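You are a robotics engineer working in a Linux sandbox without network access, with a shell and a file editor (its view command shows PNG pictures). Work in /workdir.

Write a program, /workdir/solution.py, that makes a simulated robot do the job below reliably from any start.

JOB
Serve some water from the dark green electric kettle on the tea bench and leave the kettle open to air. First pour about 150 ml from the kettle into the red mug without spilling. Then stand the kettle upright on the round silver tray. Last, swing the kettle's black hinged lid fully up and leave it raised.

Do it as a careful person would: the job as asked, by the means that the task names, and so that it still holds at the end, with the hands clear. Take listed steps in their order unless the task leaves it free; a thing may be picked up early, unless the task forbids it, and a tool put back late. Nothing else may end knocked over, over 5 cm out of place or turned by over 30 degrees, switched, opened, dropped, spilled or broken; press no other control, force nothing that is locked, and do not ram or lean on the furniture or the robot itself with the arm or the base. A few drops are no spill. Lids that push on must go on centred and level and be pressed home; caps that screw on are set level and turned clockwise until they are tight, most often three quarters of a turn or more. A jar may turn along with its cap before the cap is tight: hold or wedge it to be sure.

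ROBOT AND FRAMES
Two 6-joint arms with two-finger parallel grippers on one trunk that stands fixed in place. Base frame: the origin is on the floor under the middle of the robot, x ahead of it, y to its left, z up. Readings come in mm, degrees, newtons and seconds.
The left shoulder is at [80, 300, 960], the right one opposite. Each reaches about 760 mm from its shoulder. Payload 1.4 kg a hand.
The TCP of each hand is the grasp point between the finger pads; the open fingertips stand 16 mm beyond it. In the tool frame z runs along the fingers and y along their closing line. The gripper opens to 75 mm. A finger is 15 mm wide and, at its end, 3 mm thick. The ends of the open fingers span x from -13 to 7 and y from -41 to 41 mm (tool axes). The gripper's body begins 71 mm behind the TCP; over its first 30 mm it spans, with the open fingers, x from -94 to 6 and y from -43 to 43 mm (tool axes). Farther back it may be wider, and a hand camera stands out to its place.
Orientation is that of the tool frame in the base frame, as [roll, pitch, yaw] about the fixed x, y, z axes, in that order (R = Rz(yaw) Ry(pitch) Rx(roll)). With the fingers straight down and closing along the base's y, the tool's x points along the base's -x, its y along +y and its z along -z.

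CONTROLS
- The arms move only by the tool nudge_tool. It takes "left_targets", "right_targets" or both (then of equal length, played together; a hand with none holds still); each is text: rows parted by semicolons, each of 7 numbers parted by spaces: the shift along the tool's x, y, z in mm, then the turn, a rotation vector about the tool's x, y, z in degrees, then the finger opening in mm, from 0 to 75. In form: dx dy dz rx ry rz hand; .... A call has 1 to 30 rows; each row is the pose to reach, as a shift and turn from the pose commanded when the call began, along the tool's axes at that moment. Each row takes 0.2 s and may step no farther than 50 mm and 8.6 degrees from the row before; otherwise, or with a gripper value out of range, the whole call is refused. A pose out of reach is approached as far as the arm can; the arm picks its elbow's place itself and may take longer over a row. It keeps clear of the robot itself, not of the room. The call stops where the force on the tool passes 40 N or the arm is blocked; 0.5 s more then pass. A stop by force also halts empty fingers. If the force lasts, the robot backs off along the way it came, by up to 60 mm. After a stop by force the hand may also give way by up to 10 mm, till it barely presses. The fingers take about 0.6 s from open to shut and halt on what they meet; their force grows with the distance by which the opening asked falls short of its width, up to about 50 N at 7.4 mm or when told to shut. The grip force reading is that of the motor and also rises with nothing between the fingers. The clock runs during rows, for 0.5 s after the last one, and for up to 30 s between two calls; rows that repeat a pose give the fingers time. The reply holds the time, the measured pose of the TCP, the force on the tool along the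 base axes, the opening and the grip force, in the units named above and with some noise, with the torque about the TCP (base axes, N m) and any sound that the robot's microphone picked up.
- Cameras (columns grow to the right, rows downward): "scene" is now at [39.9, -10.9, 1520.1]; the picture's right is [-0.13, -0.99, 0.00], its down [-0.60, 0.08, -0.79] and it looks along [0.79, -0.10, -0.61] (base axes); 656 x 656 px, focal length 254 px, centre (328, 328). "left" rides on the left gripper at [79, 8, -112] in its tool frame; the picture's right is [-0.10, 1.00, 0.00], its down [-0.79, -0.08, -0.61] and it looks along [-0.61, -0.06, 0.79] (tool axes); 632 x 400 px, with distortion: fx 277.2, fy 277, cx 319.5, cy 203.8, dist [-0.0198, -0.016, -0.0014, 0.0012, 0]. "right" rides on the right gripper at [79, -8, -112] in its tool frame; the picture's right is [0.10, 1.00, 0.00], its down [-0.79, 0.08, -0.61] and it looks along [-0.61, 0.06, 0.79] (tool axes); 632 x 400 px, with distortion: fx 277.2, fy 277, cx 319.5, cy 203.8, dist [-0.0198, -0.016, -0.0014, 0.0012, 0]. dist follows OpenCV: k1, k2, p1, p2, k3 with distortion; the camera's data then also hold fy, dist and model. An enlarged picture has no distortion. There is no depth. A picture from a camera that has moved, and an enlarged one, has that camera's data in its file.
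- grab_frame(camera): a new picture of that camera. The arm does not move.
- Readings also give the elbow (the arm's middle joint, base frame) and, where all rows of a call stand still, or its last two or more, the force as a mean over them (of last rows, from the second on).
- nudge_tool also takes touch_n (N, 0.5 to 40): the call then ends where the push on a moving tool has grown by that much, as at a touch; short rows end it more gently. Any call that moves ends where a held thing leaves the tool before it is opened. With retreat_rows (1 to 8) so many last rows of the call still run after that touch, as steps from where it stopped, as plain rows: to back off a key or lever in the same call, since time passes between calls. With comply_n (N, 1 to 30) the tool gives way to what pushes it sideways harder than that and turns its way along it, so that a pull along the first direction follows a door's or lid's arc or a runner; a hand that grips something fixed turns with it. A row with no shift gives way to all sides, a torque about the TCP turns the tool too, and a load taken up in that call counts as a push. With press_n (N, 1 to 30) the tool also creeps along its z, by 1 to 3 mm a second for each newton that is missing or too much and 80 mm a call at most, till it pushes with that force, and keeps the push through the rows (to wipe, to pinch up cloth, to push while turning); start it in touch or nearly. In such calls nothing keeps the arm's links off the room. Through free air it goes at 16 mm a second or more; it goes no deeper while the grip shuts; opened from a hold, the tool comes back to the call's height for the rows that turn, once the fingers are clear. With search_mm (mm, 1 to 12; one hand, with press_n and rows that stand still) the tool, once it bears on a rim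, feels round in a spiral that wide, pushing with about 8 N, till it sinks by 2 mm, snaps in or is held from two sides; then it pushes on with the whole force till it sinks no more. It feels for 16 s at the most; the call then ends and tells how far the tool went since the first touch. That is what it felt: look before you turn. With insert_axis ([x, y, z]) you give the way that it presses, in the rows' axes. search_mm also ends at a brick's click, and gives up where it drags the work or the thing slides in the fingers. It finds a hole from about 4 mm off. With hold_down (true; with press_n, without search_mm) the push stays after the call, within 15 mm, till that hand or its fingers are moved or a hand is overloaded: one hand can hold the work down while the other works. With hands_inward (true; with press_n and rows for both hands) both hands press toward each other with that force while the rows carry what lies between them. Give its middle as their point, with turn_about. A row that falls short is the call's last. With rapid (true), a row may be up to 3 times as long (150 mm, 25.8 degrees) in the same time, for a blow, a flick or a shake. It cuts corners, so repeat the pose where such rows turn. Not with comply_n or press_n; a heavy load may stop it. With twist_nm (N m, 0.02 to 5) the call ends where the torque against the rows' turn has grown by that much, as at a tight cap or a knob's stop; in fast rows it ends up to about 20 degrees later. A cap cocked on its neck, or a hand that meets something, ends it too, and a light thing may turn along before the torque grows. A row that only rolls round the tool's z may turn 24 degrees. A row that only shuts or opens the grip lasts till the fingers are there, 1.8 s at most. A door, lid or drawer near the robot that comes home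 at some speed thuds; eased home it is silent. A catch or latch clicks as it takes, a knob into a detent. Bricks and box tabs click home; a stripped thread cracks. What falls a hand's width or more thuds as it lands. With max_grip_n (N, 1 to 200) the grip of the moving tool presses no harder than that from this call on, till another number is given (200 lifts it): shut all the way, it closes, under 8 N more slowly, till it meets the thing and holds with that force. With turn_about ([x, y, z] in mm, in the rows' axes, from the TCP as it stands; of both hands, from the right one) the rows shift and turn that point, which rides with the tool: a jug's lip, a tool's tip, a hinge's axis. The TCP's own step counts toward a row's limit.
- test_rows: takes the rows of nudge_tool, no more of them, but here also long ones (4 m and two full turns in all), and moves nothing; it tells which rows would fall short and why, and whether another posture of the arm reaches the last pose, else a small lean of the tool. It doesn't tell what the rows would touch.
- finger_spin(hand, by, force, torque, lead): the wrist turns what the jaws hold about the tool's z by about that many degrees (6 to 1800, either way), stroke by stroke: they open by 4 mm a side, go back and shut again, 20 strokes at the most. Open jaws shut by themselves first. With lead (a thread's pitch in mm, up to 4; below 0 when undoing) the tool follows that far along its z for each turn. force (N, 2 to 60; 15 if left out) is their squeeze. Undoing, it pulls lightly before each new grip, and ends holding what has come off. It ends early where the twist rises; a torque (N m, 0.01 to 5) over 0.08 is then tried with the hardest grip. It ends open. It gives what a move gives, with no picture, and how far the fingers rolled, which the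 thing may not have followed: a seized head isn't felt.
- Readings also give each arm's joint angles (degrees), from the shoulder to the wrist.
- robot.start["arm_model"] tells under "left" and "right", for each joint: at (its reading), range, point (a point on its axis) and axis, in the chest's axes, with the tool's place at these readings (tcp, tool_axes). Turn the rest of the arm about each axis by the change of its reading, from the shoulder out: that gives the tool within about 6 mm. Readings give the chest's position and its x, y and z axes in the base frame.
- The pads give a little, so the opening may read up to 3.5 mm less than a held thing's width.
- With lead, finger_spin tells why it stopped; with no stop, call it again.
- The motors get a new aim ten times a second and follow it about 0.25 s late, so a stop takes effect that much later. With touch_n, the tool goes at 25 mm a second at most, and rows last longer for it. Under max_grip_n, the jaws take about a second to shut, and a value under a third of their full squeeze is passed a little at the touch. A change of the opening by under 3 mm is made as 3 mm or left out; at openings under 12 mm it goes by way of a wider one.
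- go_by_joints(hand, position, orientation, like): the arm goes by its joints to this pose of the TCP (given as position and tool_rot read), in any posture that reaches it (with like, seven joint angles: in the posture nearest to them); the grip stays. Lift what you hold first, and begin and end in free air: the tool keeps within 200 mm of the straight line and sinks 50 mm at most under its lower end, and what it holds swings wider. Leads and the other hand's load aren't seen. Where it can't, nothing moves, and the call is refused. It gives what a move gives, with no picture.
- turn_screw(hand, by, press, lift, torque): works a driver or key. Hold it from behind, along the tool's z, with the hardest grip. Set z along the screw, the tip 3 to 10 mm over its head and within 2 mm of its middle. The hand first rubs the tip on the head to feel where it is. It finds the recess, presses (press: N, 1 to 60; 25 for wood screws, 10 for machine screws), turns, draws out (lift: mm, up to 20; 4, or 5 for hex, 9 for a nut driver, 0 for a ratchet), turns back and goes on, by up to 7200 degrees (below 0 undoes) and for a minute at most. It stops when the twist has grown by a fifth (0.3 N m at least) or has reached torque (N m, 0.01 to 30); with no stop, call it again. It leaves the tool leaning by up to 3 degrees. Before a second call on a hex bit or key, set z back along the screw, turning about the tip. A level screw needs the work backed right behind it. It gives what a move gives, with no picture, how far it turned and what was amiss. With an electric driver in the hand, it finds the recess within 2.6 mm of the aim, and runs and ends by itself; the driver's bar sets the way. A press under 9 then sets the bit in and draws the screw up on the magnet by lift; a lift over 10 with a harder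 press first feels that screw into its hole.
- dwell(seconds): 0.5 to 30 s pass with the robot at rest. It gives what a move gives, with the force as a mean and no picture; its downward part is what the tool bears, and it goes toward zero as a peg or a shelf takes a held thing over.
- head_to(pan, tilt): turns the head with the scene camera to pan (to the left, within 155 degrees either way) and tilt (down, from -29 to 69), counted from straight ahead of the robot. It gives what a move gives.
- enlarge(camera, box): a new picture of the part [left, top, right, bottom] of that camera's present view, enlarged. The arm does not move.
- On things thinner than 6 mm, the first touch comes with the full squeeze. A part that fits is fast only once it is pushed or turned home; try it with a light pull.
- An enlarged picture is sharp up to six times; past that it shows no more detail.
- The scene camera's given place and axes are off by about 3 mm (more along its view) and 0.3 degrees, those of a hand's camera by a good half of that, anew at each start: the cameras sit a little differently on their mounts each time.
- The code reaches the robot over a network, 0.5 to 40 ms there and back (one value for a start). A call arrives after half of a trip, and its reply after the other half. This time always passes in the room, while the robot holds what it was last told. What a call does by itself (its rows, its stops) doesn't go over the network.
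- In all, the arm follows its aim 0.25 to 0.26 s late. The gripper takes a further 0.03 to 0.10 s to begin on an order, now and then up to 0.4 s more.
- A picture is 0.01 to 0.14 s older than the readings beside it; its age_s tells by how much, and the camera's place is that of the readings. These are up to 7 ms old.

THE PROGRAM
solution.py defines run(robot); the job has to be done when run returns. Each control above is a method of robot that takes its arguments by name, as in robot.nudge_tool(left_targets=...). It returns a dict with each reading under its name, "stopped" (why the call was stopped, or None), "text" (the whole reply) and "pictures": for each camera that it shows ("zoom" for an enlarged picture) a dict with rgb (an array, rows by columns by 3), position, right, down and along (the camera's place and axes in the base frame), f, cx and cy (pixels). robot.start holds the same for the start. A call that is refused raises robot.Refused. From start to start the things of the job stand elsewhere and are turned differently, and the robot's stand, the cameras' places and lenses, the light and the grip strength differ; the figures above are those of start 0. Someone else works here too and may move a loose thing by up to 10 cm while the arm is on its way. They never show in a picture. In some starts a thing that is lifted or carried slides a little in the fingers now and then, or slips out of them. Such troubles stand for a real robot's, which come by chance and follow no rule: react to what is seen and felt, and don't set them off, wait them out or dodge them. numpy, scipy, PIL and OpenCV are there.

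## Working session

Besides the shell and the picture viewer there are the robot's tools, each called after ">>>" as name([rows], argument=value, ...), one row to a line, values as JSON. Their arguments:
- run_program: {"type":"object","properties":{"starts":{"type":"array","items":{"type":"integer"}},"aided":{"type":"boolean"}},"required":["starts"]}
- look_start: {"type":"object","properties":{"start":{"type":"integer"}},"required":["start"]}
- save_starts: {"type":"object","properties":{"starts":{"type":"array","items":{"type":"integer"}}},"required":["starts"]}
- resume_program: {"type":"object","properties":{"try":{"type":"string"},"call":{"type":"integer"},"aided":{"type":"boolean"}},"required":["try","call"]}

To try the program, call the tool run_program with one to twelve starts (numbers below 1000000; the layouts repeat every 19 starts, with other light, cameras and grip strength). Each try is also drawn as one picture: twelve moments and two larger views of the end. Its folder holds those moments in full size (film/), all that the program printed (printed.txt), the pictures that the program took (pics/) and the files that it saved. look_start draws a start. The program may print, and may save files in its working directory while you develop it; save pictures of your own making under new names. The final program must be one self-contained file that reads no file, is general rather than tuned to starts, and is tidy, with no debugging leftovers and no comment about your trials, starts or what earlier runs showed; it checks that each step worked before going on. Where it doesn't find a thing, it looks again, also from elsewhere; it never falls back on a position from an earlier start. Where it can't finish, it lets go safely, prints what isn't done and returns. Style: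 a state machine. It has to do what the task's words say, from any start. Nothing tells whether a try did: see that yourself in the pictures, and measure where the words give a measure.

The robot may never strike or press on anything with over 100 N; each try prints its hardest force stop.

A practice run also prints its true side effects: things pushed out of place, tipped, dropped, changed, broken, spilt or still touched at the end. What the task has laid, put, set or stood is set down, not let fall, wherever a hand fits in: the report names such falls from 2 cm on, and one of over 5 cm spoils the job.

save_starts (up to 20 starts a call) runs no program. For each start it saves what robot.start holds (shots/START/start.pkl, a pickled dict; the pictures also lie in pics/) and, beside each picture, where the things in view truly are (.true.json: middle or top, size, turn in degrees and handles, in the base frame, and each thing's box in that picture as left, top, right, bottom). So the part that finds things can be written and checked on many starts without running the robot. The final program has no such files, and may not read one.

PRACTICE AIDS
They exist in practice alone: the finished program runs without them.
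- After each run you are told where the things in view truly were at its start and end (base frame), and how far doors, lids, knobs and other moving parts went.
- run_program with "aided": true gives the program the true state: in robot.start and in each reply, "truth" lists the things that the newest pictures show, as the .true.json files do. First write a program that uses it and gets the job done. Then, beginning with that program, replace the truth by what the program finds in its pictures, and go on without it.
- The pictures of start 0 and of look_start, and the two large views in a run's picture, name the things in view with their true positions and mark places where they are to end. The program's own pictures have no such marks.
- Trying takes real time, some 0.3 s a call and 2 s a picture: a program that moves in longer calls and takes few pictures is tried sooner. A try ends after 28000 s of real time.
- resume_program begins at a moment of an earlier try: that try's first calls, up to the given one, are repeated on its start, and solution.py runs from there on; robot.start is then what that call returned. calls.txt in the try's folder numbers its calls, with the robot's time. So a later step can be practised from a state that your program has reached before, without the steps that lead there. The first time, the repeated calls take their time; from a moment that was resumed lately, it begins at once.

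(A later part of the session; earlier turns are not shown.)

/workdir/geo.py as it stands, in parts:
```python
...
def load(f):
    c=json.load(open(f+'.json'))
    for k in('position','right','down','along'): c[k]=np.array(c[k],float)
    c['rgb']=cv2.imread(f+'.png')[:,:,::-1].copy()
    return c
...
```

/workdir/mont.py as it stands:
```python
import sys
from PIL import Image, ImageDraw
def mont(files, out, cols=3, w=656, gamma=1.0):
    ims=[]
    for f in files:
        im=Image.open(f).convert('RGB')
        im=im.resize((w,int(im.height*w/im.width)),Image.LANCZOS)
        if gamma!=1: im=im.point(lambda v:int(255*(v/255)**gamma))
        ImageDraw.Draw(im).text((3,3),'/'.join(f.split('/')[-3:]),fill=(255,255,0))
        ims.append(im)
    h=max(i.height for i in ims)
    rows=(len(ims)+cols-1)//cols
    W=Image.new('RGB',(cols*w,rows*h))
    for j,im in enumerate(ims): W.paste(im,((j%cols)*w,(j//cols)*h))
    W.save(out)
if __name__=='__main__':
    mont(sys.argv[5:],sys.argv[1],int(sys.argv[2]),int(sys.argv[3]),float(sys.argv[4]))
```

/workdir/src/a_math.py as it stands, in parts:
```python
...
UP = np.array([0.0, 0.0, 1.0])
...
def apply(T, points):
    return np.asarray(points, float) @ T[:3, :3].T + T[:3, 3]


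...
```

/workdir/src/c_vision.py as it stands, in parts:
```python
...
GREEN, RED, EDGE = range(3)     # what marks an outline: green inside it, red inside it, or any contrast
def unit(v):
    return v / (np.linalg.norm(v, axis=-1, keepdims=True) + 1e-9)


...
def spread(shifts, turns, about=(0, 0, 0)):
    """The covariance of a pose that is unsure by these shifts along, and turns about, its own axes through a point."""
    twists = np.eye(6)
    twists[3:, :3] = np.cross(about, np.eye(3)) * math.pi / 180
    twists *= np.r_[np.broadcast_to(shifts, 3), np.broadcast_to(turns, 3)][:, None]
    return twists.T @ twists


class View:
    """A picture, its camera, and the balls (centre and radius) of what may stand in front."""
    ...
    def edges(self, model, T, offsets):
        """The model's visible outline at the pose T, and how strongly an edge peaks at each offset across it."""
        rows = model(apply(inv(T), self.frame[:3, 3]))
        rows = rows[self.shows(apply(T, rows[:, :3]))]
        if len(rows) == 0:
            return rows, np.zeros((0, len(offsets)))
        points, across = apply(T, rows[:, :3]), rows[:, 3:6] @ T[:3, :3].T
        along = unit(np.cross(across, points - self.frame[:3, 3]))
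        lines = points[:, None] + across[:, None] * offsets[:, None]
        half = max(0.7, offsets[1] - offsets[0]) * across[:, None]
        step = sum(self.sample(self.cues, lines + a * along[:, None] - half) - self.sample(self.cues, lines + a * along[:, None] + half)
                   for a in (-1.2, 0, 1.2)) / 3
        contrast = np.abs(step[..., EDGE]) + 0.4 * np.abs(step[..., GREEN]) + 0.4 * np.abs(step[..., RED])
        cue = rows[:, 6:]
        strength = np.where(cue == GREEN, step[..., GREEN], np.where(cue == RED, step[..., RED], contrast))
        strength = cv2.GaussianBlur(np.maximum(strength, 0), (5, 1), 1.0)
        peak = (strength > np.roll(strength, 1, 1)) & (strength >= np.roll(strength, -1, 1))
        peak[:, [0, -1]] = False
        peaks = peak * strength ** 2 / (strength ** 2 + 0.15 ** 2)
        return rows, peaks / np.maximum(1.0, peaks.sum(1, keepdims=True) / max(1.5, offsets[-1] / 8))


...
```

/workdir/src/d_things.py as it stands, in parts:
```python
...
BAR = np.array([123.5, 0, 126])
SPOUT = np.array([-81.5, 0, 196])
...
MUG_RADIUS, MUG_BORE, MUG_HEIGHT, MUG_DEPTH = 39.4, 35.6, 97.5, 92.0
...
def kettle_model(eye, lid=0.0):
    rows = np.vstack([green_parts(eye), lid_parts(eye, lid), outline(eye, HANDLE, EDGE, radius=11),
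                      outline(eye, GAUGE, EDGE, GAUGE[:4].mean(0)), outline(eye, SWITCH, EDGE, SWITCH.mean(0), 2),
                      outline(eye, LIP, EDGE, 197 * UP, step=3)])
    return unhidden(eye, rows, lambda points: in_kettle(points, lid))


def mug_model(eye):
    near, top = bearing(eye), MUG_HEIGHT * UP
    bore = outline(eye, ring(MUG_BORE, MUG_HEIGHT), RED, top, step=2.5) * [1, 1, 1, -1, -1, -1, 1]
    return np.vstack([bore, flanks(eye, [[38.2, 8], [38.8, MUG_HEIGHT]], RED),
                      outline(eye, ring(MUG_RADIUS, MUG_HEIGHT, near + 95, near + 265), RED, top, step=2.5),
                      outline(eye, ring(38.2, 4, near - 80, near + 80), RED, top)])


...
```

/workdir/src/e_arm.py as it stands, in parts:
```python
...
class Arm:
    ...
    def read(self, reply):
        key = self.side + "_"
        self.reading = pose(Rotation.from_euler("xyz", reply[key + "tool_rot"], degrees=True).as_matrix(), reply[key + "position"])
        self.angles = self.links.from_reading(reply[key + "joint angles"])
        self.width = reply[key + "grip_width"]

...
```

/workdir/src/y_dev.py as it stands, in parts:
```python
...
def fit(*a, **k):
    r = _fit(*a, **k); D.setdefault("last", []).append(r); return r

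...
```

>>> run_program(starts=[1,16,2], aided=true)

```text
start 1: the program ran to its end; ended at 364 s after 214 calls; force stops 0; side effects: none; picture: runs/028_start1/film.png
truly, at the start (base frame, mm): kettle middle [550.0, 149.0, 1018.0], turned -90.0 degrees; mug middle [531.0, -308.0, 969.0], turned 104.0 degrees; serving tray top [550.0, -60.0, 922.0], turned 0.0 degrees; kettle lid middle [551.0, 177.0, 1119.0], turned to -0.0 degrees (shut 0.0, open 82.0); kettle switch middle [453.0, 125.0, 942.0], turned to -0.0 degrees (shut 0.0, open 14.0); saucer middle [670.0, 280.0, 928.0], turned -115.0 degrees; spoons drawer middle [528.0, 121.0, 764.0], slid to 0.0 (shut 0.0, open 336.0); tokens drawer middle [528.0, -330.0, 764.0], slid to 0.0 (shut 0.0, open 336.0); tea glass middle [660.0, -380.0, 966.0], turned 150.0 degrees; serving tray middle [550.0, -60.0, 930.0], turned 0.0 degrees
truly, at the end (base frame, mm): kettle middle [522.0, -67.0, 1022.0], turned -128.0 degrees; mug middle [531.0, -308.0, 969.0], turned 104.0 degrees; serving tray top [550.0, -60.0, 922.0], turned 0.0 degrees; kettle lid middle [509.0, -85.0, 1180.0], turned to 81.8 degrees (shut 0.0, open 82.0)
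truly, parts that move: kettle lid turns from 0 (shut) to 82 (open) degrees: -0 at the start, -0 to 82 on the way, 81.8 at the end; kettle switch turns from 0 (shut) to 14 (open) degrees: -0 at the start, -0 to -0 on the way, 0 at the end; spoons drawer slides from 0 (shut) to 336 (open) mm: 0 at the start, 0 to 0 on the way, 0 at the end; tokens drawer slides from 0 (shut) to 336 (open) mm: 0 at the start, 0 to 0 on the way, 0 at the end; coffee plate dial turns from 0 (shut) to 160 (open) degrees: 0 at the start, 0 to 0 on the way, 0 at the end; coffee plunger slides from 0 (shut) to 12 (open) mm: -0 at the start, -0 to -0 on the way, -0 at the end; sugar plunger slides from 0 (shut) to 12 (open) mm: -0 at the start, -0 to -0 on the way, -0 at the end; tea plunger slides from 0 (shut) to 12 (open) mm: -0 at the start, -0 to -0 on the way, -0 at the end
Done: about 145 ml poured.

start 16: the program ran to its end; ended at 57 s after 38 calls; force stops 0; side effects: kettle tipped; kettle is still touched; picture: runs/028_start16/film.png
truly, at the start (base frame, mm): kettle middle [550.0, 149.0, 1018.0], turned -90.0 degrees; mug middle [531.0, -296.0, 969.0], turned 67.0 degrees; serving tray top [550.0, -60.0, 922.0], turned 0.0 degrees; kettle lid middle [551.0, 177.0, 1119.0], turned to -0.0 degrees (shut 0.0, open 82.0); kettle switch middle [453.0, 125.0, 942.0], turned to -0.0 degrees (shut 0.0, open 14.0); saucer middle [670.0, 280.0, 928.0], turned -115.0 degrees; spoons drawer middle [528.0, 121.0, 764.0], slid to 0.0 (shut 0.0, open 336.0); tokens drawer middle [528.0, -330.0, 764.0], slid to 0.0 (shut 0.0, open 336.0); tea glass middle [660.0, -380.0, 966.0], turned 150.0 degrees
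truly, at the end (base frame, mm): kettle middle [322.0, -396.0, 1140.0], turned -160.0 degrees; mug middle [531.0, -296.0, 969.0], turned 67.0 degrees; serving tray top [550.0, -60.0, 922.0], turned 0.0 degrees; kettle lid middle [403.0, -367.0, 1201.0], turned to -0.0 degrees (shut 0.0, open 82.0)
truly, parts that move: kettle lid turns from 0 (shut) to 82 (open) degrees: -0 at the start, -0 to -0 on the way, -0 at the end; kettle switch turns from 0 (shut) to 14 (open) degrees: -0 at the start, -0 to -0 on the way, -0 at the end; spoons drawer slides from 0 (shut) to 336 (open) mm: 0 at the start, 0 to 0 on the way, 0 at the end; tokens drawer slides from 0 (shut) to 336 (open) mm: 0 at the start, 0 to 0 on the way, 0 at the end; coffee plate dial turns from 0 (shut) to 160 (open) degrees: 0 at the start, 0 to 0 on the way, 0 at the end; coffee plunger slides from 0 (shut) to 12 (open) mm: -0 at the start, -0 to -0 on the way, -0 at the end; sugar plunger slides from 0 (shut) to 12 (open) mm: -0 at the start, -0 to -0 on the way, -0 at the end
Trouble in pour: the kettle is not seen over the mug

start 2: the program ran to its end; ended at 232 s after 149 calls; force stops 0; side effects: kettle lid is still touched; kettle is still touched; picture: runs/028_start2/film.png
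truly, at the start (base frame, mm): kettle middle [568.0, 227.0, 1018.0], turned -88.0 degrees; mug middle [620.0, -337.0, 969.0], turned -106.0 degrees; serving tray top [572.0, -102.0, 922.0], turned 88.0 degrees; kettle lid middle [568.0, 255.0, 1119.0], turned to -0.0 degrees (shut 0.0, open 82.0); kettle switch middle [472.0, 200.0, 942.0], turned to -0.0 degrees (shut 0.0, open 14.0); serving tray middle [572.0, -102.0, 930.0], turned 88.0 degrees; tokens drawer middle [628.0, -330.0, 764.0], slid to 0.0 (shut 0.0, open 336.0); spoons drawer middle [628.0, 121.0, 764.0], slid to 0.0 (shut 0.0, open 336.0)
truly, at the end (base frame, mm): kettle middle [544.0, -126.0, 1023.0], turned -130.0 degrees; mug middle [620.0, -337.0, 969.0], turned -106.0 degrees; kettle lid middle [561.0, -108.0, 1125.0], turned to 0.0 degrees (shut 0.0, open 82.0); kettle switch middle [456.0, -80.0, 948.0], turned to 0.0 degrees (shut 0.0, open 14.0); serving tray middle [572.0, -102.0, 930.0], turned 88.0 degrees; tokens drawer middle [628.0, -330.0, 764.0], slid to 0.0 (shut 0.0, open 336.0); tea glass middle [760.0, -380.0, 966.0], turned 150.0 degrees; coffee pot middle [849.0, -139.0, 972.0], turned -80.0 degrees; coffee pot middle [848.0, -265.0, 978.0], turned -85.0 degrees; spoons drawer middle [628.0, 121.0, 764.0], slid to 0.0 (shut 0.0, open 336.0)
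truly, parts that move: kettle lid turns from 0 (shut) to 82 (open) degrees: -0 at the start, -0 to 0.1 on the way, 0 at the end; kettle switch turns from 0 (shut) to 14 (open) degrees: -0 at the start, -0 to -0 on the way, 0 at the end; tokens drawer slides from 0 (shut) to 336 (open) mm: 0 at the start, 0 to 0 on the way, 0 at the end; spoons drawer slides from 0 (shut) to 336 (open) mm: 0 at the start, 0 to 0 on the way, 0 at the end; coffee plate dial turns from 0 (shut) to 160 (open) degrees: 0 at the start, 0 to 0 on the way, 0 at the end
Trouble in open_lid: the left arm stopped: stopped in row 10 (left hand): the arm was blocked; the commanded pose is now the measured one
```

```bash
cd /workdir; f() { sed 's/  */ /g; s/\[ /[/g' ; }; echo S1; grep "WATER" runs/028_start1/log.txt | f | tail -12 | cut -c1-110;  sed -n '/== place/,$p' runs/028_start1/log.txt | f | sed 's/ dq \[[^]]*\]//; s/ pos \[[^]]*\]//' | cut -c1-170
```

```text
S1
 64 101.8 WATER tilt 74.0 [0. 19.5] lean 71.7 spout [-10.9 8.3 132. ] err [-2.7 -1.7 1.1]
 67 106.5 WATER tilt 76.0 [0. 19.5] lean 73.4 spout [-10.6 6.5 130.8] err [-2.9 -1.8 0.6]
 70 111.3 WATER tilt 78.0 [0. 19.5] lean 75.5 spout [-12.3 5.2 130.2] err [-3.1 -2. 0.5]
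 73 116.0 WATER tilt 80.0 [0. 19.5] lean 77.6 spout [-13.7 4.7 130.8] err [-3.5 -2.4 0.8]
 76 120.7 WATER tilt 82.0 [0. 19.5] lean 79.5 spout [-12.9 2.8 128.1] err [-4.3 -3.9 -0.9]
 79 125.7 WATER tilt 84.0 [0. 19.5] lean 81.8 spout [-12. 3.1 131.9] err [-3.4 -3.8 0.5]
 82 130.4 WATER tilt 86.0 [0. 19.5] lean 83.8 spout [-12.5 4.8 132.1] err [-4.4 -3.7 1.5]
 85 135.2 WATER tilt 88.0 [25.9 25.9] lean 85.4 spout [-9.2 5.1 132.4] err [-3.9 -3.5 0.9]
 88 139.9 WATER tilt 90.0 [72.7 72.7] lean 87.8 spout [-11.5 6.4 131.2] err [-3.5 -3.4 2.2]
 91 144.6 WATER tilt 92.0 [104.1 104.1] lean 89.8 spout [-12.1 6.2 130.2] err [-4.1 -3.9 2. ]
 94 148.8 WATER tilt 93.6 [138.1 138.1] lean 91.5 spout [-10.9 7.3 129.5] err [-3.7 -3.8 0.5]
 97 152.7 WATER tilt 94.1 [145.3 145.3] lean 91.9 spout [-10.2 8.2 133.4] err [-2.6 -3.6 1.2]
 99 164.5 == place trueK [321.9 -402.4 1035.9] yaw -157 lean 37.3 lid -0.0
 101 164.5 fit find_tray tray 232/235 [549.5 -57.3 922.8] moved 3/0.2 
 103 172.5 mv right err [-1.7 -5.7 3.7] lag 62 w 21.4 load [0. 0. 9.] trueK [544. -61.1 1049.3] yaw -134 lean 4.5 lid -0.0
 104 173.2 mv right err [-1.6 -2.9 2.6] lag 61 w 21.4 load [0. 0. 9.] trueK [542.9 -58.6 1047.1] yaw -134 lean 4.4 lid -0.0
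 105 173.2 fit check_load kettle 309/337 [549.7 -54.2 1044.1] moved 6/6.8 vs true [6.5 3.9 -3.6] [-0.3 0.3 -0.3]
 106 176.2 mv right err [0.1 3.1 6.6] lag 62 w 21.4 load [0. 0. 9.] trueK [544.8 -53. 961.1] yaw -124 lean 0.6 lid -0.0
 107 176.9 mv right err [0.7 1.2 3.3] lag 60 w 21.4 load [0. 0. 9.] trueK [544.8 -53.9 958.4] yaw -124 lean 0.9 lid -0.0
 108 176.9 fit check_load kettle 333/371 [550.4 -49.1 956. ] moved 6/1.4 vs true [5.4 3.9 -3.3] [-0.2 0.4 -0. ]
 109 179.8 mv right err [1. 3.2 4.4] lag 58 w 21.4 load [0. 0. 9.] trueK [543.8 -57.6 931.7] yaw -126 lean 2.8 lid -0.0
 110 182.2 mv right err [0.3 2.1 -0.9] lag 5 w 21.4 load [0. 0. 0.] trueK [542.6 -59.7 927.4] yaw -126 lean 2.8 lid -0.0
 111 182.9 mv right err [0.1 0.2 0.1] lag 6 w 21.4 load [0. 0. 0.] trueK [542.6 -59.7 927.4] yaw -126 lean 2.8 lid -0.0
 112 184.8 fingers 29.4 right err [-0.4 0.7 -1. ] lag 5 w 29.2 load [0. 0. 0.] trueK [543.5 -61.5 924. ] yaw -127 lean 0.1 lid -0.0
 113 186.4 fingers 54.0 right err [-0.4 0.7 0.6] lag 6 w 54.4 load [0. 0. 0.] trueK [543.5 -61.5 924. ] yaw -127 lean 0.1 lid -0.0
 114 189.1 mv right err [1.4 -0.8 -5.8] lag 11 w 54.4 load [0. 0. 0.] trueK [543.5 -61.5 924. ] yaw -127 lean 0.1 lid -0.0
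 115 191.0 mv right err [1.6 -2. 0.3] lag 10 w 54.4 load [0. 0. 0.] 
 116 193.4 mv right err [1.2 1.4 -7.2] lag 4 w 54.4 load [0. 0. 0.] 
 117 196.5 mv right err [1.8 -0.2 1. ] lag 11 w 54.4 load [0. 0. 0.] 
 117 196.5 == survey trueK [543.1 -61.7 923.9] yaw -126 lean 0.2 lid -0.0
 120 197.5 fit kettle_near body 129/195 [546. -56.9 924. ] moved 20/0.4 
 120 197.5 fit kettle_near kettle 437/524 [547.6 -57.1 921.9] moved 3/1.8 vs true [4.5 4.3 -2.2] [-0.4 0.1 -0.3]
 121 197.5 fit find_mug mug 149/205 [534.6 -321.5 924. ] moved 23/0.4 vs true [-1.1 5.5 4. ]
 122 197.5 fit find_tray tray 99/99 [549.9 -57.2 922.2] moved 4/0.3 
 122 197.5 == open_lid trueK [543.1 -61.7 923.9] yaw -126 lean 0.2 lid -0.0
 123 203.0 mv right err [-0.3 -2.9 -0.5] lag 9 w 54.4 load [0. 0. 0.] 
 124 203.8 mv right err [-0.4 -2.2 -1.3] lag 8 w 54.4 load [0. 0. 0.] trueK [543.5 -61.5 924. ] yaw -127 lean 0.1 lid -0.0
 125 204.5 mv right err [0.1 -0.8 -0.3] lag 8 w 54.4 load [0. 0. 0.] trueK [543.5 -61.5 924. ] yaw -127 lean 0.1 lid -0.0
 126 204.5 fit grasp kettle 196/293 [542.5 -33.9 930.5] moved 25/2.2 vs true [0. 23.1 3.4] [-0.1 1.4 1.5]
 126 204.5 correct right bias [3.8 1.1 -2.8 1.8 -4.6 2.7]
 127 206.8 mv right err [-0.3 1. 6.4] lag 22 w 54.4 load [0. 0. 0.] trueK [543.5 -61.5 924. ] yaw -127 lean 0.1 lid -0.0
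 128 207.6 mv right err [-0.5 0.6 -0.2] lag 21 w 54.4 load [0. 0. 0.] trueK [543.5 -61.5 924. ] yaw -127 lean 0.1 lid -0.0
 129 207.6 fit grasp kettle 166/254 [546.1 -63.9 920.6] moved 7/0.6 vs true [1.1 -2.6 -4.5] [-0. 0.5 -0.6]
 129 207.6 correct right bias [2.6 0.7 -1.9 2.4 -3.8 1.6]
 130 209.6 mv right err [-0.1 -0.3 1.7] lag 18 w 54.4 load [0. 0. 0.] trueK [543.5 -61.5 924. ] yaw -127 lean 0.1 lid -0.0
 131 211.1 fingers 0.0 right err [0.3 -0.2 1.1] lag 17 w 19.7 load [0. 0. 0.] trueK [542.4 -61.7 924. ] yaw -128 lean 0.1 lid -0.0
 132 211.8 mv right err [0.1 -0.7 0.7] lag 15 w 19.7 load [0. 0. 0.] trueK [542.4 -61.7 924. ] yaw -128 lean 0.1 lid -0.0
 133 216.2 mv left err [-1.2 4.3 -3.5] lag 19 w 50.0 load [0. 0. 0.] 
 134 216.9 mv left err [-1.5 4.5 -2.6] lag 19 w 50.0 load [0. 0. 0.] trueK [542.4 -61.7 924. ] yaw -128 lean 0.1 lid -0.0
 135 217.6 mv left err [0.3 1.3 -1.7] lag 18 w 50.0 load [0. 0. 0.] trueK [542.4 -61.7 924. ] yaw -128 lean 0.1 lid -0.0
 136 218.3 mv left err [-0.5 -0.3 0.9] lag 18 w 50.0 load [0. 0. 0.] trueK [542.4 -61.7 924. ] yaw -128 lean 0.1 lid -0.0
 137 218.3 fit grasp kettle 167/208 [540. -50.8 904.8] moved 20/4.1 vs true [4.1 1.2 -23.4] [-3.8 1.8 1.3]
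 137 218.3 correct left bias [-2.2 4.6 -2.1 -2. 3.1 0.6]
 138 220.7 mv left err [-1.3 -1.5 2.9] lag 33 w 50.0 load [0. 0. 0.] trueK [542.4 -61.7 924. ] yaw -128 lean 0.1 lid -0.0
 139 221.5 mv left err [-0.1 -1. 2.8] lag 33 w 50.0 load [0. 0. 0.] trueK [542.4 -61.7 924. ] yaw -128 lean 0.1 lid -0.0
 140 222.2 mv left err [-0. -1. 2.3] lag 33 w 50.0 load [0. 0. 0.] trueK [542.4 -61.7 924. ] yaw -128 lean 0.1 lid -0.0
 141 222.9 mv left err [-0.2 -0.4 0.7] lag 33 w 50.0 load [0. 0. 0.] trueK [542.4 -61.7 924. ] yaw -128 lean 0.1 lid -0.0
 142 222.9 fit grasp kettle 122/184 [538.6 -34.5 926.3] moved 25/3.3 vs true [4.1 19. 0.2] [-3. 0.9 2.2]
 142 222.9 correct left bias [-1.6 3. -3.1 2.1 4. 1.4]
 143 224.7 mv left err [-1.3 -2.9 0.4] lag 21 w 50.0 load [0. 0. 0.] trueK [542.4 -61.7 924. ] yaw -128 lean 0.1 lid -0.0
 144 225.5 mv left err [-0.2 -1.3 0.4] lag 21 w 50.0 load [0. 0. 0.] trueK [542.4 -61.7 924. ] yaw -128 lean 0.1 lid -0.0
 145 227.1 fingers 0.0 left err [4.3 5. 0.4] lag 23 w 21.8 load [0. 0. 0.] trueK [542.4 -61.7 924. ] yaw -128 lean 0.1 lid -0.0
 146 227.8 mv left err [0.9 1. 0.4] lag 18 w 21.8 load [0. 0. 0.] trueK [542.4 -61.7 924. ] yaw -128 lean 0.1 lid -0.0
 147 229.5 mv right err [-0. -0.8 -1.5] lag 41 w 19.7 load [-0. -0. -5.] trueK [542.4 -61.5 924.1] yaw -127 lean 0.1 lid 0.0
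 148 232.0 mv left err [-0. 0.4 -4.3] lag 20 w 21.8 load [0. 0. 2.] trueK [542.3 -61.2 924.3] yaw -127 lean 0.2 lid 0.1
 149 234.6 mv left err [0.6 1.5 -7.4] lag 46 w 21.4 load [0. 0. 4.] trueK [542.5 -60.6 924.7] yaw -127 lean 0.7 lid 0.1
 150 237.1 mv left err [1. 2.9 -10.1] lag 73 w 21.4 load [0. 0. 6.] trueK [542.3 -59.2 925.5] yaw -127 lean 1.3 lid 0.1
 151 238.8 mv left err [0.7 2.1 -12.4] lag 75 w 21.1 load [0. 0. 6.] trueK [542.3 -57.4 927.3] yaw -127 lean 2.6 lid 0.2
 152 240.6 mv left err [1.7 2.5 -8.6] lag 71 w 21.1 load [0. 0. 6.] trueK [543. -56. 927.5] yaw -127 lean 3.0 lid 7.3
 153 245.1 mv left err [1.1 1.9 -10.5] lag 12 w 21.1 load [0. 0. 0.] trueK [542.6 -55.6 927.4] yaw -127 lean 3.0 lid 3.7
 155 256.9 mv left err [15.5 14.5 2.2] lag 34 w 21.1 load [0. 0. 0.] trueK [537.2 -52.7 927.9] yaw -126 lean 3.2 lid 71.6
 156 257.9 mv left err [11.5 12.8 2.5] lag 45 w 21.1 load [0. 0. 0.] trueK [534.4 -51. 928.3] yaw -125 lean 3.6 lid 72.7
 157 259.7 mv left err [2.6 1.8 -0. ] lag 19 w 21.1 load [0. 0. 0.] trueK [534.4 -50.5 928.4] yaw -125 lean 3.7 lid 72.8
 158 261.2 fingers 29.1 left err [1.9 0.9 -0.8] lag 17 w 29.2 load [0. 0. 0.] trueK [535.1 -50.2 928.6] yaw -125 lean 3.8 lid 2.9
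 159 262.7 fingers 54.0 left err [2. 1.5 -0.8] lag 18 w 54.1 load [0. 0. 0.] trueK [535. -50.4 928.3] yaw -125 lean 3.7 lid 2.9
 160 265.2 mv left err [3.6 -2.1 -0.5] lag 12 w 54.1 load [0. 0. 0.] trueK [535. -50.4 928.3] yaw -125 lean 3.7 lid 2.9
 161 270.4 mv left err [0.8 1. 4.9] lag 6 w 54.1 load [0. 0. 0.] 
 162 272.1 mv right err [-4.7 1.9 -0.7] lag 14 w 19.7 load [0. 0. 0.] trueK [535.1 -50.8 927.9] yaw -126 lean 3.3 lid 2.9
 163 273.6 fingers 27.7 right err [-3.1 1.3 0. ] lag 14 w 27.5 load [0. 0. 0.] trueK [540.2 -45.2 924.1] yaw -127 lean 0.1 lid 2.9
 164 275.1 fingers 54.0 right err [-2. 1.4 1.3] lag 14 w 53.7 load [0. 0. 0.] trueK [540.2 -45.2 924.1] yaw -127 lean 0.1 lid 2.9
 165 277.9 mv right err [0.8 0.9 -4.5] lag 10 w 53.7 load [0. 0. 0.] trueK [540.2 -45.2 924.1] yaw -127 lean 0.1 lid 2.9
 166 282.4 mv right err [0.7 0.5 0.7] lag 3 w 53.7 load [0. 0. 0.] 
 166 282.4 == survey trueK [540.3 -44.9 924.2] yaw -127 lean 0.2 lid 2.9
 169 283.4 fit kettle_near body 125/196 [543.1 -40.4 923.6] moved 21/0.4 
 169 283.4 fit kettle_near kettle 392/523 [543.5 -40.7 923. ] moved 1/1.7 vs true [3.8 4.2 -0.9] [-0.2 -0.1 0. ]
 170 283.4 fit find_mug mug 148/205 [534.6 -321.5 924. ] moved 23/0.4 vs true [-1.1 5.4 4. ]
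 171 283.4 fit find_tray tray 85/94 [550.1 -57. 921.9] moved 4/0.3 
 171 283.4 == open_lid trueK [540.3 -44.9 924.2] yaw -127 lean 0.2 lid 2.9
 172 289.6 mv right err [0. -2.2 -1.2] lag 14 w 53.7 load [0. 0. 0.] 
 173 290.4 mv right err [0. -2.2 -1.2] lag 14 w 53.7 load [0. 0. 0.] trueK [540.2 -45.2 924.1] yaw -127 lean 0.1 lid 2.9
 174 291.1 mv right err [-0.5 -0.3 -0.5] lag 14 w 53.7 load [0. 0. 0.] trueK [540.2 -45.2 924.1] yaw -127 lean 0.1 lid 2.9
 175 291.1 fit grasp kettle 172/262 [548.4 -36.2 923.4] moved 7/0.7 vs true [6.4 9.7 -1.1] [0.2 0.2 -0.6]
 175 291.1 correct right bias [3.6 0.9 -1.9 1. -4.6 2.8]
 176 293.4 mv right err [-0.4 0.5 6.4] lag 22 w 53.7 load [0. 0. 0.] trueK [540.2 -45.2 924.1] yaw -127 lean 0.1 lid 2.9
 177 294.2 mv right err [0.4 -0.4 1.5] lag 22 w 53.7 load [0. 0. 0.] trueK [540.2 -45.2 924.1] yaw -127 lean 0.1 lid 2.9
 178 294.2 fit grasp kettle 164/253 [544.6 -47.3 923.5] moved 7/0.8 vs true [2.3 -2.2 -1.7] [0.2 0.5 -0.5]
 178 294.2 correct right bias [2.5 0.6 -1.3 1.1 -3.9 2.1]
 179 296.2 mv right err [-1. 0.1 0.1] lag 16 w 53.7 load [0. 0. 0.] trueK [540.2 -45.2 924.1] yaw -127 lean 0.1 lid 2.9
 180 297.7 fingers 0.0 right err [0.5 0.1 -0.2] lag 16 w 19.7 load [0. 0. 0.] trueK [539.1 -45.3 923.9] yaw -128 lean 0.1 lid 2.9
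 181 298.4 mv right err [0.3 -0.7 0. ] lag 14 w 19.7 load [0. 0. 0.] trueK [539.1 -45.3 923.9] yaw -128 lean 0.1 lid 2.9
 182 302.6 mv left err [-2.1 3. -3.4] lag 17 w 50.3 load [0. 0. 0.] 
 183 303.3 mv left err [-2.3 2.8 -3.4] lag 17 w 50.3 load [0. 0. 0.] trueK [539.1 -45.3 923.9] yaw -128 lean 0.1 lid 2.9
 184 304.0 mv left err [0.4 1.2 -1.2] lag 16 w 50.3 load [0. 0. 0.] trueK [539.1 -45.3 923.9] yaw -128 lean 0.1 lid 2.9
 185 304.0 fit grasp kettle 140/175 [543.2 -44.9 916.8] moved 7/5.5 vs true [-4.7 9.1 -6.2] [1.5 -0.5 -4.2]
 185 304.0 correct left bias [1.4 2.4 -0.6 0.3 -2.5 1.1]
 186 306.1 mv left err [-1.3 -1.4 -0.4] lag 21 w 50.3 load [0. 0. 0.] trueK [539.1 -45.3 923.9] yaw -128 lean 0.1 lid 2.9
 187 306.1 fit grasp kettle 126/176 [537.9 -46.9 927.5] moved 10/2.7 vs true [4.5 -2. 6.6] [-2. -1.5 0.1]
 187 306.1 correct left bias [1.5 3.8 -3.7 2.3 -3.3 -0.2]
 188 308.1 mv left err [-0.2 -0.5 5.1] lag 26 w 50.3 load [0. 0. 0.] trueK [539.1 -45.3 923.9] yaw -128 lean 0.1 lid 2.9
 189 308.8 mv left err [-0.4 -0.5 1.6] lag 26 w 50.3 load [0. 0. 0.] trueK [539.1 -45.3 923.9] yaw -128 lean 0.1 lid 2.9
 190 310.4 fingers 0.0 left err [-1.7 -2.5 2.4] lag 28 w 22.1 load [0. 0. 0.] trueK [539.1 -45.3 923.9] yaw -128 lean 0.1 lid 2.9
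 191 311.1 mv left err [-0.1 0.1 -0.9] lag 22 w 22.1 load [0. 0. 0.] trueK [539.1 -45.3 923.9] yaw -128 lean 0.1 lid 2.9
 192 313.0 mv right err [0.8 -1.3 -1.4] lag 43 w 19.7 load [-0. -0. -5.] trueK [539.1 -45.3 923.9] yaw -128 lean 0.1 lid 2.9
 193 315.3 mv left err [-1. -1.6 0.8] lag 19 w 22.1 load [0. 0. 2.] trueK [539.1 -45.3 923.9] yaw -128 lean 0.1 lid 4.3
 194 317.8 mv left err [0.3 -0.6 2.6] lag 36 w 21.8 load [0. 0. 4.] trueK [539.3 -44.9 924. ] yaw -128 lean 0.0 lid 9.2
 195 320.4 mv left err [0.4 -0.4 6. ] lag 58 w 21.8 load [0. 0. 6.] trueK [540.1 -45. 924.2] yaw -128 lean 0.2 lid 14.4
 196 324.5 mv left err [0.5 -0.7 1.3] lag 23 w 21.8 load [0. 0. 0.] trueK [540.1 -45.7 924. ] yaw -128 lean 0.1 lid 17.9
 198 336.3 mv left err [1.1 7.5 10.8] lag 36 w 21.8 load [0. 0. 0.] trueK [539.6 -45.4 925.2] yaw -128 lean 1.0 lid 82.0
 199 337.1 mv left err [0.1 3.9 11.3] lag 43 w 21.8 load [0. 0. 0.] trueK [539.4 -45.6 925.5] yaw -128 lean 1.4 lid 82.0
 200 338.6 mv left err [0.8 1. 0.8] lag 26 w 21.8 load [0. 0. 0.] trueK [539.4 -45.6 925.5] yaw -128 lean 1.4 lid 82.0
 201 340.1 fingers 29.8 left err [0.8 1. 0.2] lag 26 w 29.9 load [0. 0. 0.] trueK [539.4 -45.6 925.5] yaw -128 lean 1.4 lid 82.0
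 202 341.6 fingers 54.0 left err [0.8 1. 0.2] lag 26 w 54.1 load [0. 0. 0.] trueK [539.4 -45.6 925.5] yaw -128 lean 1.4 lid 81.9
 203 344.2 mv left err [3.4 -2.6 -0.7] lag 19 w 54.1 load [0. 0. 0.] trueK [539.4 -45.6 925.5] yaw -128 lean 1.4 lid 81.9
 204 349.3 mv left err [0.6 1.2 3.2] lag 6 w 54.1 load [0. 0. 0.] 
 205 351.0 mv right err [-1.1 -0.5 0.3] lag 15 w 19.7 load [0. 0. 0.] trueK [539.6 -45. 925.6] yaw -127 lean 1.3 lid 81.9
 206 352.5 fingers 27.7 right err [-1. -0.5 -0.4] lag 14 w 27.5 load [0. 0. 0.] trueK [540.2 -43.8 924.1] yaw -128 lean 0.1 lid 81.8
 207 354.1 fingers 54.0 right err [-1. -0.5 -0.4] lag 14 w 53.7 load [0. 0. 0.] trueK [540.2 -43.8 924.1] yaw -128 lean 0.1 lid 81.8
 208 356.8 mv right err [0.6 0.7 -6.2] lag 10 w 53.7 load [0. 0. 0.] trueK [540.2 -43.8 924.1] yaw -128 lean 0.1 lid 81.8
 209 361.3 mv right err [0.9 1.7 0.5] lag 3 w 53.7 load [0. 0. 0.] 
 209 361.3 == survey trueK [539.7 -44. 924. ] yaw -128 lean 0.1 lid 81.8
 212 362.3 fit kettle_near body 123/196 [543.3 -39.4 923.6] moved 21/0.4 
 212 362.3 fit kettle_near kettle 395/507 [543.4 -39.7 922.2] moved 1/2.7 vs true [5.2 3.8 -1.2] [-0.7 -0.2 0. ]
 213 362.3 fit find_mug mug 147/205 [534.6 -321.5 924. ] moved 23/0.4 vs true [-1.1 5.4 4. ]
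 214 362.3 fit find_tray tray 76/77 [550.5 -56.8 921. ] moved 7/0.4 
 214 362.3 end trueK [539.7 -44. 924. ] yaw -128 lean 0.1 lid 81.8
```

```bash
cd /workdir; f() { sed 's/  */ /g; s/\[ /[/g' ; }; echo S16; grep "fit" runs/028_start16/log.txt | f | tail -6 | cut -c1-150; echo S2; grep WATER runs/028_start2/log.txt | f | tail -8 | cut -c1-110; sed -n '/== open_lid/,$p' runs/028_start2/log.txt | f | sed 's/ pos \[[^]]*\]//' | grep -v "mv right" | cut -c1-190
```

```text
S16
 27 35.4 fit check_load kettle 292/351 [457.1 143.9 961.2] moved 20/12.5 vs true [-1.9 1.2 -3.4] [0. 0.6 -0.2]
 29 35.4 fit find_mug mug 114/205 [518.9 -312.9 924.8] moved 23/0.3 vs true [-4.5 1. 4.8]
 35 53.7 fit mug_in mug 110/205 [518.6 -312.2 954.9] moved 36/3.6 vs true [-4.8 1.8 34.9]
 35 53.7 fit aim kettle 17/99 FAIL [307.3 -404.3 1123.7] moved 5/2.8 vs true [24.4 19.2 16.7] [2.1 -0.8 -3.6]
 38 56.9 fit mug_in mug 153/205 [518.8 -312.5 958.4] moved 4/2.1 vs true [-4.6 1.4 38.4]
 38 56.9 fit pour kettle 49/124 FAIL [292.5 -393.8 1009.7] moved 26/6.2 vs true [1. 23.4 -36.5] [-1.2 1. -5.3]
S2
 77 118.3 WATER tilt 82.0 [0. 54.6] lean 78.8 spout [-12.7 5.1 129.5] err [-3.6 -2.1 -1.3]
 80 123.1 WATER tilt 84.0 [0. 54.6] lean 81.2 spout [-12.9 3.5 128.5] err [-3. -1.9 -1.1]
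 83 127.8 WATER tilt 86.0 [0. 54.6] lean 83.0 spout [-11.3 5.5 130.3] err [-2.4 -1.9 -1. ]
 86 132.5 WATER tilt 88.0 [0. 54.6] lean 85.1 spout [-13.2 5.9 128.6] err [-2.7 -2.1 -1.7]
 89 137.2 WATER tilt 90.0 [67.3 67.3] lean 87.5 spout [-12.6 6.2 132.3] err [-2. -1.8 2.1]
 92 141.9 WATER tilt 92.0 [110.3 110.3] lean 89.5 spout [-14.1 5. 127.2] err [-2.6 -2.2 0.2]
 95 146.0 WATER tilt 93.4 [125.9 125.9] lean 90.3 spout [-12.2 4.2 131.5] err [-4. -3.7 2.2]
 98 149.9 WATER tilt 94.3 [145.3 145.3] lean 91.5 spout [-12.8 6.5 128.4] err [-3.4 -3.3 1.2]
 121 191.9 == open_lid trueK [564.3 -102.8 923.9] yaw -130 lean 0.2 lid -0.0
 125 198.9 fit grasp kettle 170/261 [560.1 -85.1 914.6] moved 19/3.0 vs true [0.9 20.6 -3.7] [-0.2 -2.7 1. ]
 125 198.9 correct right bias [3.1 2.8 -5.5 3.5 -4.2 2.5]
 129 202.7 fit grasp kettle 162/248 [559.6 -106.2 915.8] moved 11/1.1 vs true [-4.4 -5.8 -9.2] [-0.9 0.5 0.2]
 129 202.7 correct right bias [1.6 3.4 -4.3 4.3 -2.5 0.6]
 132 206.9 fingers 0.0 right err [-0.7 -0.4 -1.7] dq [-0. -0. 0.3 -0. -0.1 0. ] lag 19 w 20.5 load [0. 0. 0.] trueK [565.1 -102.6 924. ] yaw -130 lean 0.0 lid -0.0
 134 212.1 mv left err [-2.7 2.8 -3.7] dq [-0. -0.7 1.1 0.3 0.4 -0.2] lag 35 w 49.7 load [0. 0. 0.] 
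 135 212.8 mv left err [-3. 3. -2.8] dq [-0. -0.8 1.1 0.3 0.4 -0.2] lag 34 w 49.7 load [0. 0. 0.] trueK [565.1 -102.6 924. ] yaw -130 lean 0.0 lid -0.0
 136 213.5 mv left err [-0.3 1.1 1.1] dq [-0. -0.2 0.1 0. 0.4 -0.2] lag 33 w 49.7 load [0. 0. 0.] trueK [565.1 -102.6 924. ] yaw -130 lean 0.0 lid -0.0
 137 213.5 fit grasp kettle 184/223 [575.4 -112.7 910.2] moved 21/4.0 vs true [5.6 0.6 -9.5] [2.7 -2.2 -2.2]
 137 213.5 correct left bias [-0.2 -1.6 1.1 -0.7 0.3 -2.4]
 138 215.8 mv left err [-1.2 -1.6 3.6] dq [-0.3 -0.1 -0.1 -0.2 0.3 0.3] lag 9 w 49.7 load [0. 0. 0.] trueK [565.1 -102.6 924. ] yaw -130 lean 0.0 lid -0.0
 139 216.6 mv left err [0.5 -0.3 1.6] dq [0.1 0.1 -0.1 -0.2 -0.4 0.2] lag 9 w 49.7 load [0. 0. 0.] trueK [565.1 -102.6 924. ] yaw -130 lean 0.0 lid -0.0
 140 216.6 fit grasp kettle 138/184 [574.5 -102.7 925.7] moved 9/3.1 vs true [2.7 4.1 0.3] [3. 0.5 -0.6]
 140 216.6 correct left bias [0.3 -2.8 3.5 -2.6 -0.4 -1.8]
 141 218.5 mv left err [0.5 -1. 4.9] dq [0. 0.1 -0.7 -0.1 -0.2 -0.2] lag 9 w 49.7 load [0. 0. 0.] trueK [565.1 -102.6 924. ] yaw -130 lean 0.0 lid -0.0
 142 219.2 mv left err [0.8 -0.6 3.6] dq [0. 0.1 -0.5 -0.2 -0.1 0.1] lag 8 w 49.7 load [0. 0. 0.] trueK [565.1 -102.6 924. ] yaw -130 lean 0.0 lid -0.0
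 143 219.9 mv left err [1.1 0.1 -1. ] dq [0.1 0.1 0.1 -0.3 -0.2 -0.1] lag 10 w 49.7 load [0. 0. 0.] trueK [565.1 -102.6 924. ] yaw -130 lean 0.0 lid -0.0
 144 221.5 fingers 0.0 left err [-0.2 -1.8 -0.2] dq [0. 0.1 0.1 -0.5 -0.6 -0.1] lag 10 w 22.3 load [0. 0. 0.] trueK [565.1 -102.6 924. ] yaw -130 lean 0.0 lid -0.0
 145 222.2 mv left err [-0.9 -1.1 0. ] dq [-0.1 0. 0. 0. -0.1 0. ] lag 15 w 22.3 load [0. 0. 0.] trueK [565.1 -102.6 924. ] yaw -130 lean 0.0 lid 0.0
 147 226.4 mv left err [-0.9 -0.7 -3.1] dq [0.2 -0.1 0.8 -0.6 -0.6 -2.7] lag 42 w 22.3 load [0. 0. 2.] trueK [564.6 -102.4 924.2] yaw -130 lean 0.1 lid 0.1
 148 228.9 mv left err [-0.8 -1. -4.9] dq [0.3 -0. 0.7 -0.3 -0.8 -2.6] lag 71 w 22.3 load [0. 0. 4.] trueK [564.8 -100.9 925.6] yaw -130 lean 1.3 lid 0.1
 149 231.9 STOPPED stopped in row 10 (left hand): the arm was blocked; the commanded pose is now the measured one
 149 231.9 == recover trueK [565. -99.5 926.6] yaw -130 lean 2.3 lid 0.0
 149 231.9 end trueK [565. -99.5 926.6] yaw -130 lean 2.3 lid 0.0
```

```bash
cd /workdir; P=runs/028_start16; python3 mont.py /tmp/m.png 3 600 1 $P/fit_035.jpg $P/fit_038.jpg runs/028_start1/fit_142.jpg
```

```text
(no output)
```

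View /tmp/m.png

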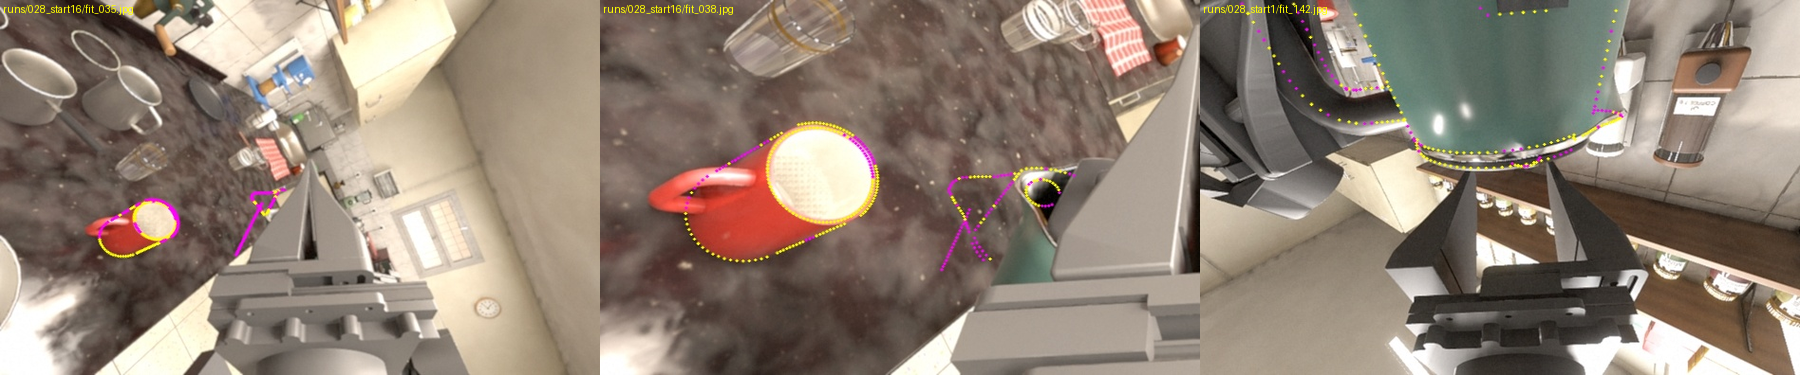

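```bash
cd /workdir; cat >> dev/vlib.py <<'E'
def dumpview(e):
    v=View(dict(rgb=cv2.imdecode(e['png'],1),right=e['frame'][:3,0],down=e['frame'][:3,1],along=e['frame'][:3,2],position=e['frame'][:3,3],f=e['f'],cx=e['centre'][0],cy=e['centre'][1]),e['balls'])
    v.rgb=cv2.imdecode(e['png'],1); return v
def dumps(pat):
    for f in sorted(glob.glob('/workdir/runs/'+pat+'/dump.pkl')): yield f.split('/')[-2],pickle.load(open(f,'rb'))
def residuals(v,model,T,reach=5):
    off=np.linspace(-reach,reach,int(reach*8)+1); rows,peaks=v.edges(model,T,off)
    w=peaks*np.exp(-0.5*(off/3)**2); i=w.argmax(1); ok=peaks[np.arange(len(i)),i]>0.2
    return rows,np.where(ok,off[i],np.nan)
E
cat > dev/c1.py <<'E'
exec(open('/workdir/dev/vlib.py').read())
# pour views: camera frame from the true kettle/mug is unknown -> report relative spout error along/across the sight
def variants():
    yield 'base',kettle_model,mug_model
    def k2(eye,lid=0):
        r=kettle_model(eye,lid); r[:,6]=EDGE; return r
    yield 'edge',k2,mug_model
    def k3(eye,lid=0):
        r=kettle_model(eye,lid); return r[r[:,6]==EDGE]
    yield 'nogreen',k3,mug_model
    def m2(eye):
        r=mug_model(eye); r[:,6]=EDGE; return r
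    yield 'mugedge',k2,m2
for run,d in dumps(sys.argv[1]):
    ks=[e for e in d if e['who']=='pour' and e['K'] is not None and e['found']>80][4::4]; ms={e['call']:e for e in d if e['name']=='mug'}
    if not ks: continue
    for name,km,mm in variants():
        o=[]
        for e in ks:
            v=dumpview(e); K,a,n=fit([v],km,e['T'],spread(8,3,SPOUT),(8,3)); M,b,m=fit([v],mm,ms[e['call']]['T'],spread(20,[2,2,.01],MUG_HEIGHT*UP),(8,3))
            eye=v.frame[:3,3]; top=apply(M,MUG_HEIGHT*UP); s=unit(top-eye)
            err=(apply(K,SPOUT)-top)-(apply(e['K'],SPOUT)-e['mug']-MUG_HEIGHT*UP)
            o.append([err@s,np.linalg.norm(err-s*(err@s)),100*a/n,100*b/m,np.linalg.norm(top-eye)-np.linalg.norm(e['mug']+MUG_HEIGHT*UP-eye)])
        o=np.array(o); print(run,name,'along',o[:,0],'across %.1f found %d %d mugdist %.1f'%tuple(o[:,1:].mean(0)))
E
python3 dev/c1.py '028*'
```

```text
028_start1 base along [19.5 24.8 15.  15.1 17.3] across 2.4 found 81 78 mugdist -20.9
028_start1 edge along [18.4 17.  15.  13.9 16.7] across 2.3 found 87 78 mugdist -20.9
028_start1 nogreen along [15.6 17.  16.  13.3 18.2] across 2.5 found 86 78 mugdist -20.9
028_start1 mugedge along [14.8 13.  11.  10.4 13.8] across 2.3 found 87 92 mugdist -17.3
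028_start2 base along [19.1 12.7 12.7 14.3 14.2] across 3.0 found 77 80 mugdist -11.8
028_start2 edge along [17.9 14.3 12.  13.7 14.5] across 3.2 found 83 80 mugdist -11.8
028_start2 nogreen along [17.2 14.4 11.8 13.7 20.2] across 3.4 found 84 80 mugdist -11.8
028_start2 mugedge along [13.6 10.6  8.  10.  12.3] across 3.0 found 83 92 mugdist -8.1
```

```bash
cd /workdir; python3 - <<'E'
p='/workdir/src/c_vision.py'; s=open(p).read()
s=s.replace("        cue = rows[:, 6:]\n","        cue = rows[:, 6:] if offsets[-1] > 10 else EDGE       # colour finds an outline from afar, contrast places it best\n")
open(p,'w').write(s)
E
cat > dev/c2.py <<'E'
exec(open('/workdir/dev/vlib.py').read())
# mean residual by part, poses refitted
def parts(rows):
    p=rows[:,:3]; r=np.hypot(p[:,0],p[:,1]); lab=np.full(len(p),'other',object)
    lab[(rows[:,6]==GREEN)]='flank'; lab[(rows[:,6]==GREEN)&(p[:,2]<17)]='foot'; lab[(rows[:,6]==GREEN)&(p[:,2]>193.5)]='top'
    e=rows[:,6]==EDGE
    lab[e&(p[:,2]>195)&(p[:,2]<206)&(r<62)]='lid'; lab[e&(p[:,2]>212)]='knob'; lab[e&(np.abs(p[:,2]-197)<.01)]='lip'
    h=e&(p[:,0]>58)&(np.abs(p[:,1])<12)&(p[:,2]<192); lab[h]='handle'
    lab[h&(p[:,2]>70)&(p[:,2]<155)&(rows[:,3]>0.6)]='bar out'; lab[h&(p[:,2]>70)&(p[:,2]<155)&(rows[:,3]<-0.6)]='bar in'; lab[h&(p[:,2]>70)&(p[:,2]<155)&(np.abs(rows[:,3])<0.6)]='bar side'
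    lab[h&(p[:,2]>160)&(rows[:,5]>.3)]='h top up'; lab[h&(p[:,2]>160)&(rows[:,5]<-.3)]='h top dn'; lab[h&(p[:,2]<66)&(rows[:,5]>.3)]='h low up'; lab[h&(p[:,2]<66)&(rows[:,5]<-.3)]='h low dn'
    lab[e&(p[:,1]<-55)&(p[:,2]>31)&(p[:,2]<146)&(p[:,0]<5)]='gauge'; lab[e&(p[:,2]==28)]='switch'
    return lab
acc={}
for run,d in dumps(sys.argv[1]):
    for e in d:
        if e['name']!='kettle' or e['found']<80 or e['lid'] or (e['who']=='pour' and e['call']%4): continue
        v=dumpview(e); T,a,n=fit([v],kettle_model,e['T'],spread(8,3,BAR),(8,3))
        rows,res=residuals(v,kettle_model,T); lab=parts(rows)
        acc.setdefault(e['who'],{}).setdefault('%',[]).append(100*a/n)
        for l in set(lab):
            if np.isfinite(res[lab==l]).sum()>4: acc[e['who']].setdefault(l,[]).append(np.nanmedian(res[lab==l]))
for who,a in acc.items(): print(who,' | '.join('%s %.1f±%.1f'%(l,np.mean(x),np.std(x)) for l,x in sorted(a.items())))
E
python3 dev/c2.py '028*'
```

```text
kettle_near % 83.7±3.5 | bar in -0.3±0.4 | bar out -0.3±0.5 | flank 0.5±0.2 | foot -0.1±0.2 | gauge -0.2±0.3 | h low dn 0.6±0.5 | h low up -1.3±0.5 | h top dn -0.7±0.8 | h top up -0.4±0.7 | handle -0.8±0.2 | knob 0.2±0.2 | lid 0.1±0.2 | lip -0.0±0.2 | other 0.0±0.8 | top 0.2±0.2
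grasp % 81.1±4.5 | bar in -0.4±0.5 | bar out -0.4±0.4 | bar side -0.1±0.1 | flank 0.2±0.5 | foot 0.1±0.1 | gauge 0.3±0.5 | h low dn 1.7±1.0 | h low up -0.6±0.7 | h top dn -0.1±0.3 | h top up 0.5±0.6 | handle -0.1±0.7 | knob 0.1±0.7 | lid 0.1±0.7 | lip -0.4±0.1 | other 0.2±0.2 | top -0.2±0.5
check_load % 92.5±1.0 | flank 0.2±0.1 | foot -0.0±0.1 | gauge -0.2±0.5 | h top dn -2.0±0.0 | h top up -0.3±1.0 | knob -0.1±0.3 | lid 0.2±0.2 | lip -0.2±0.4 | other 1.2±0.8 | top 0.1±0.1
aim % 60.0±1.8 | flank 0.2±0.0 | h top up 0.1±0.0 | knob -1.9±0.6 | lid 0.0±0.2 | lip 0.0±0.2 | top -0.5±0.0
pour % 85.2±2.8 | flank 0.0±0.2 | foot 0.0±0.0 | gauge -0.4±0.4 | h top dn -1.3±1.8 | h top up 0.8±1.2 | knob -0.1±0.3 | lid 0.2±0.1 | lip -0.1±0.2 | top 0.2±0.1
```

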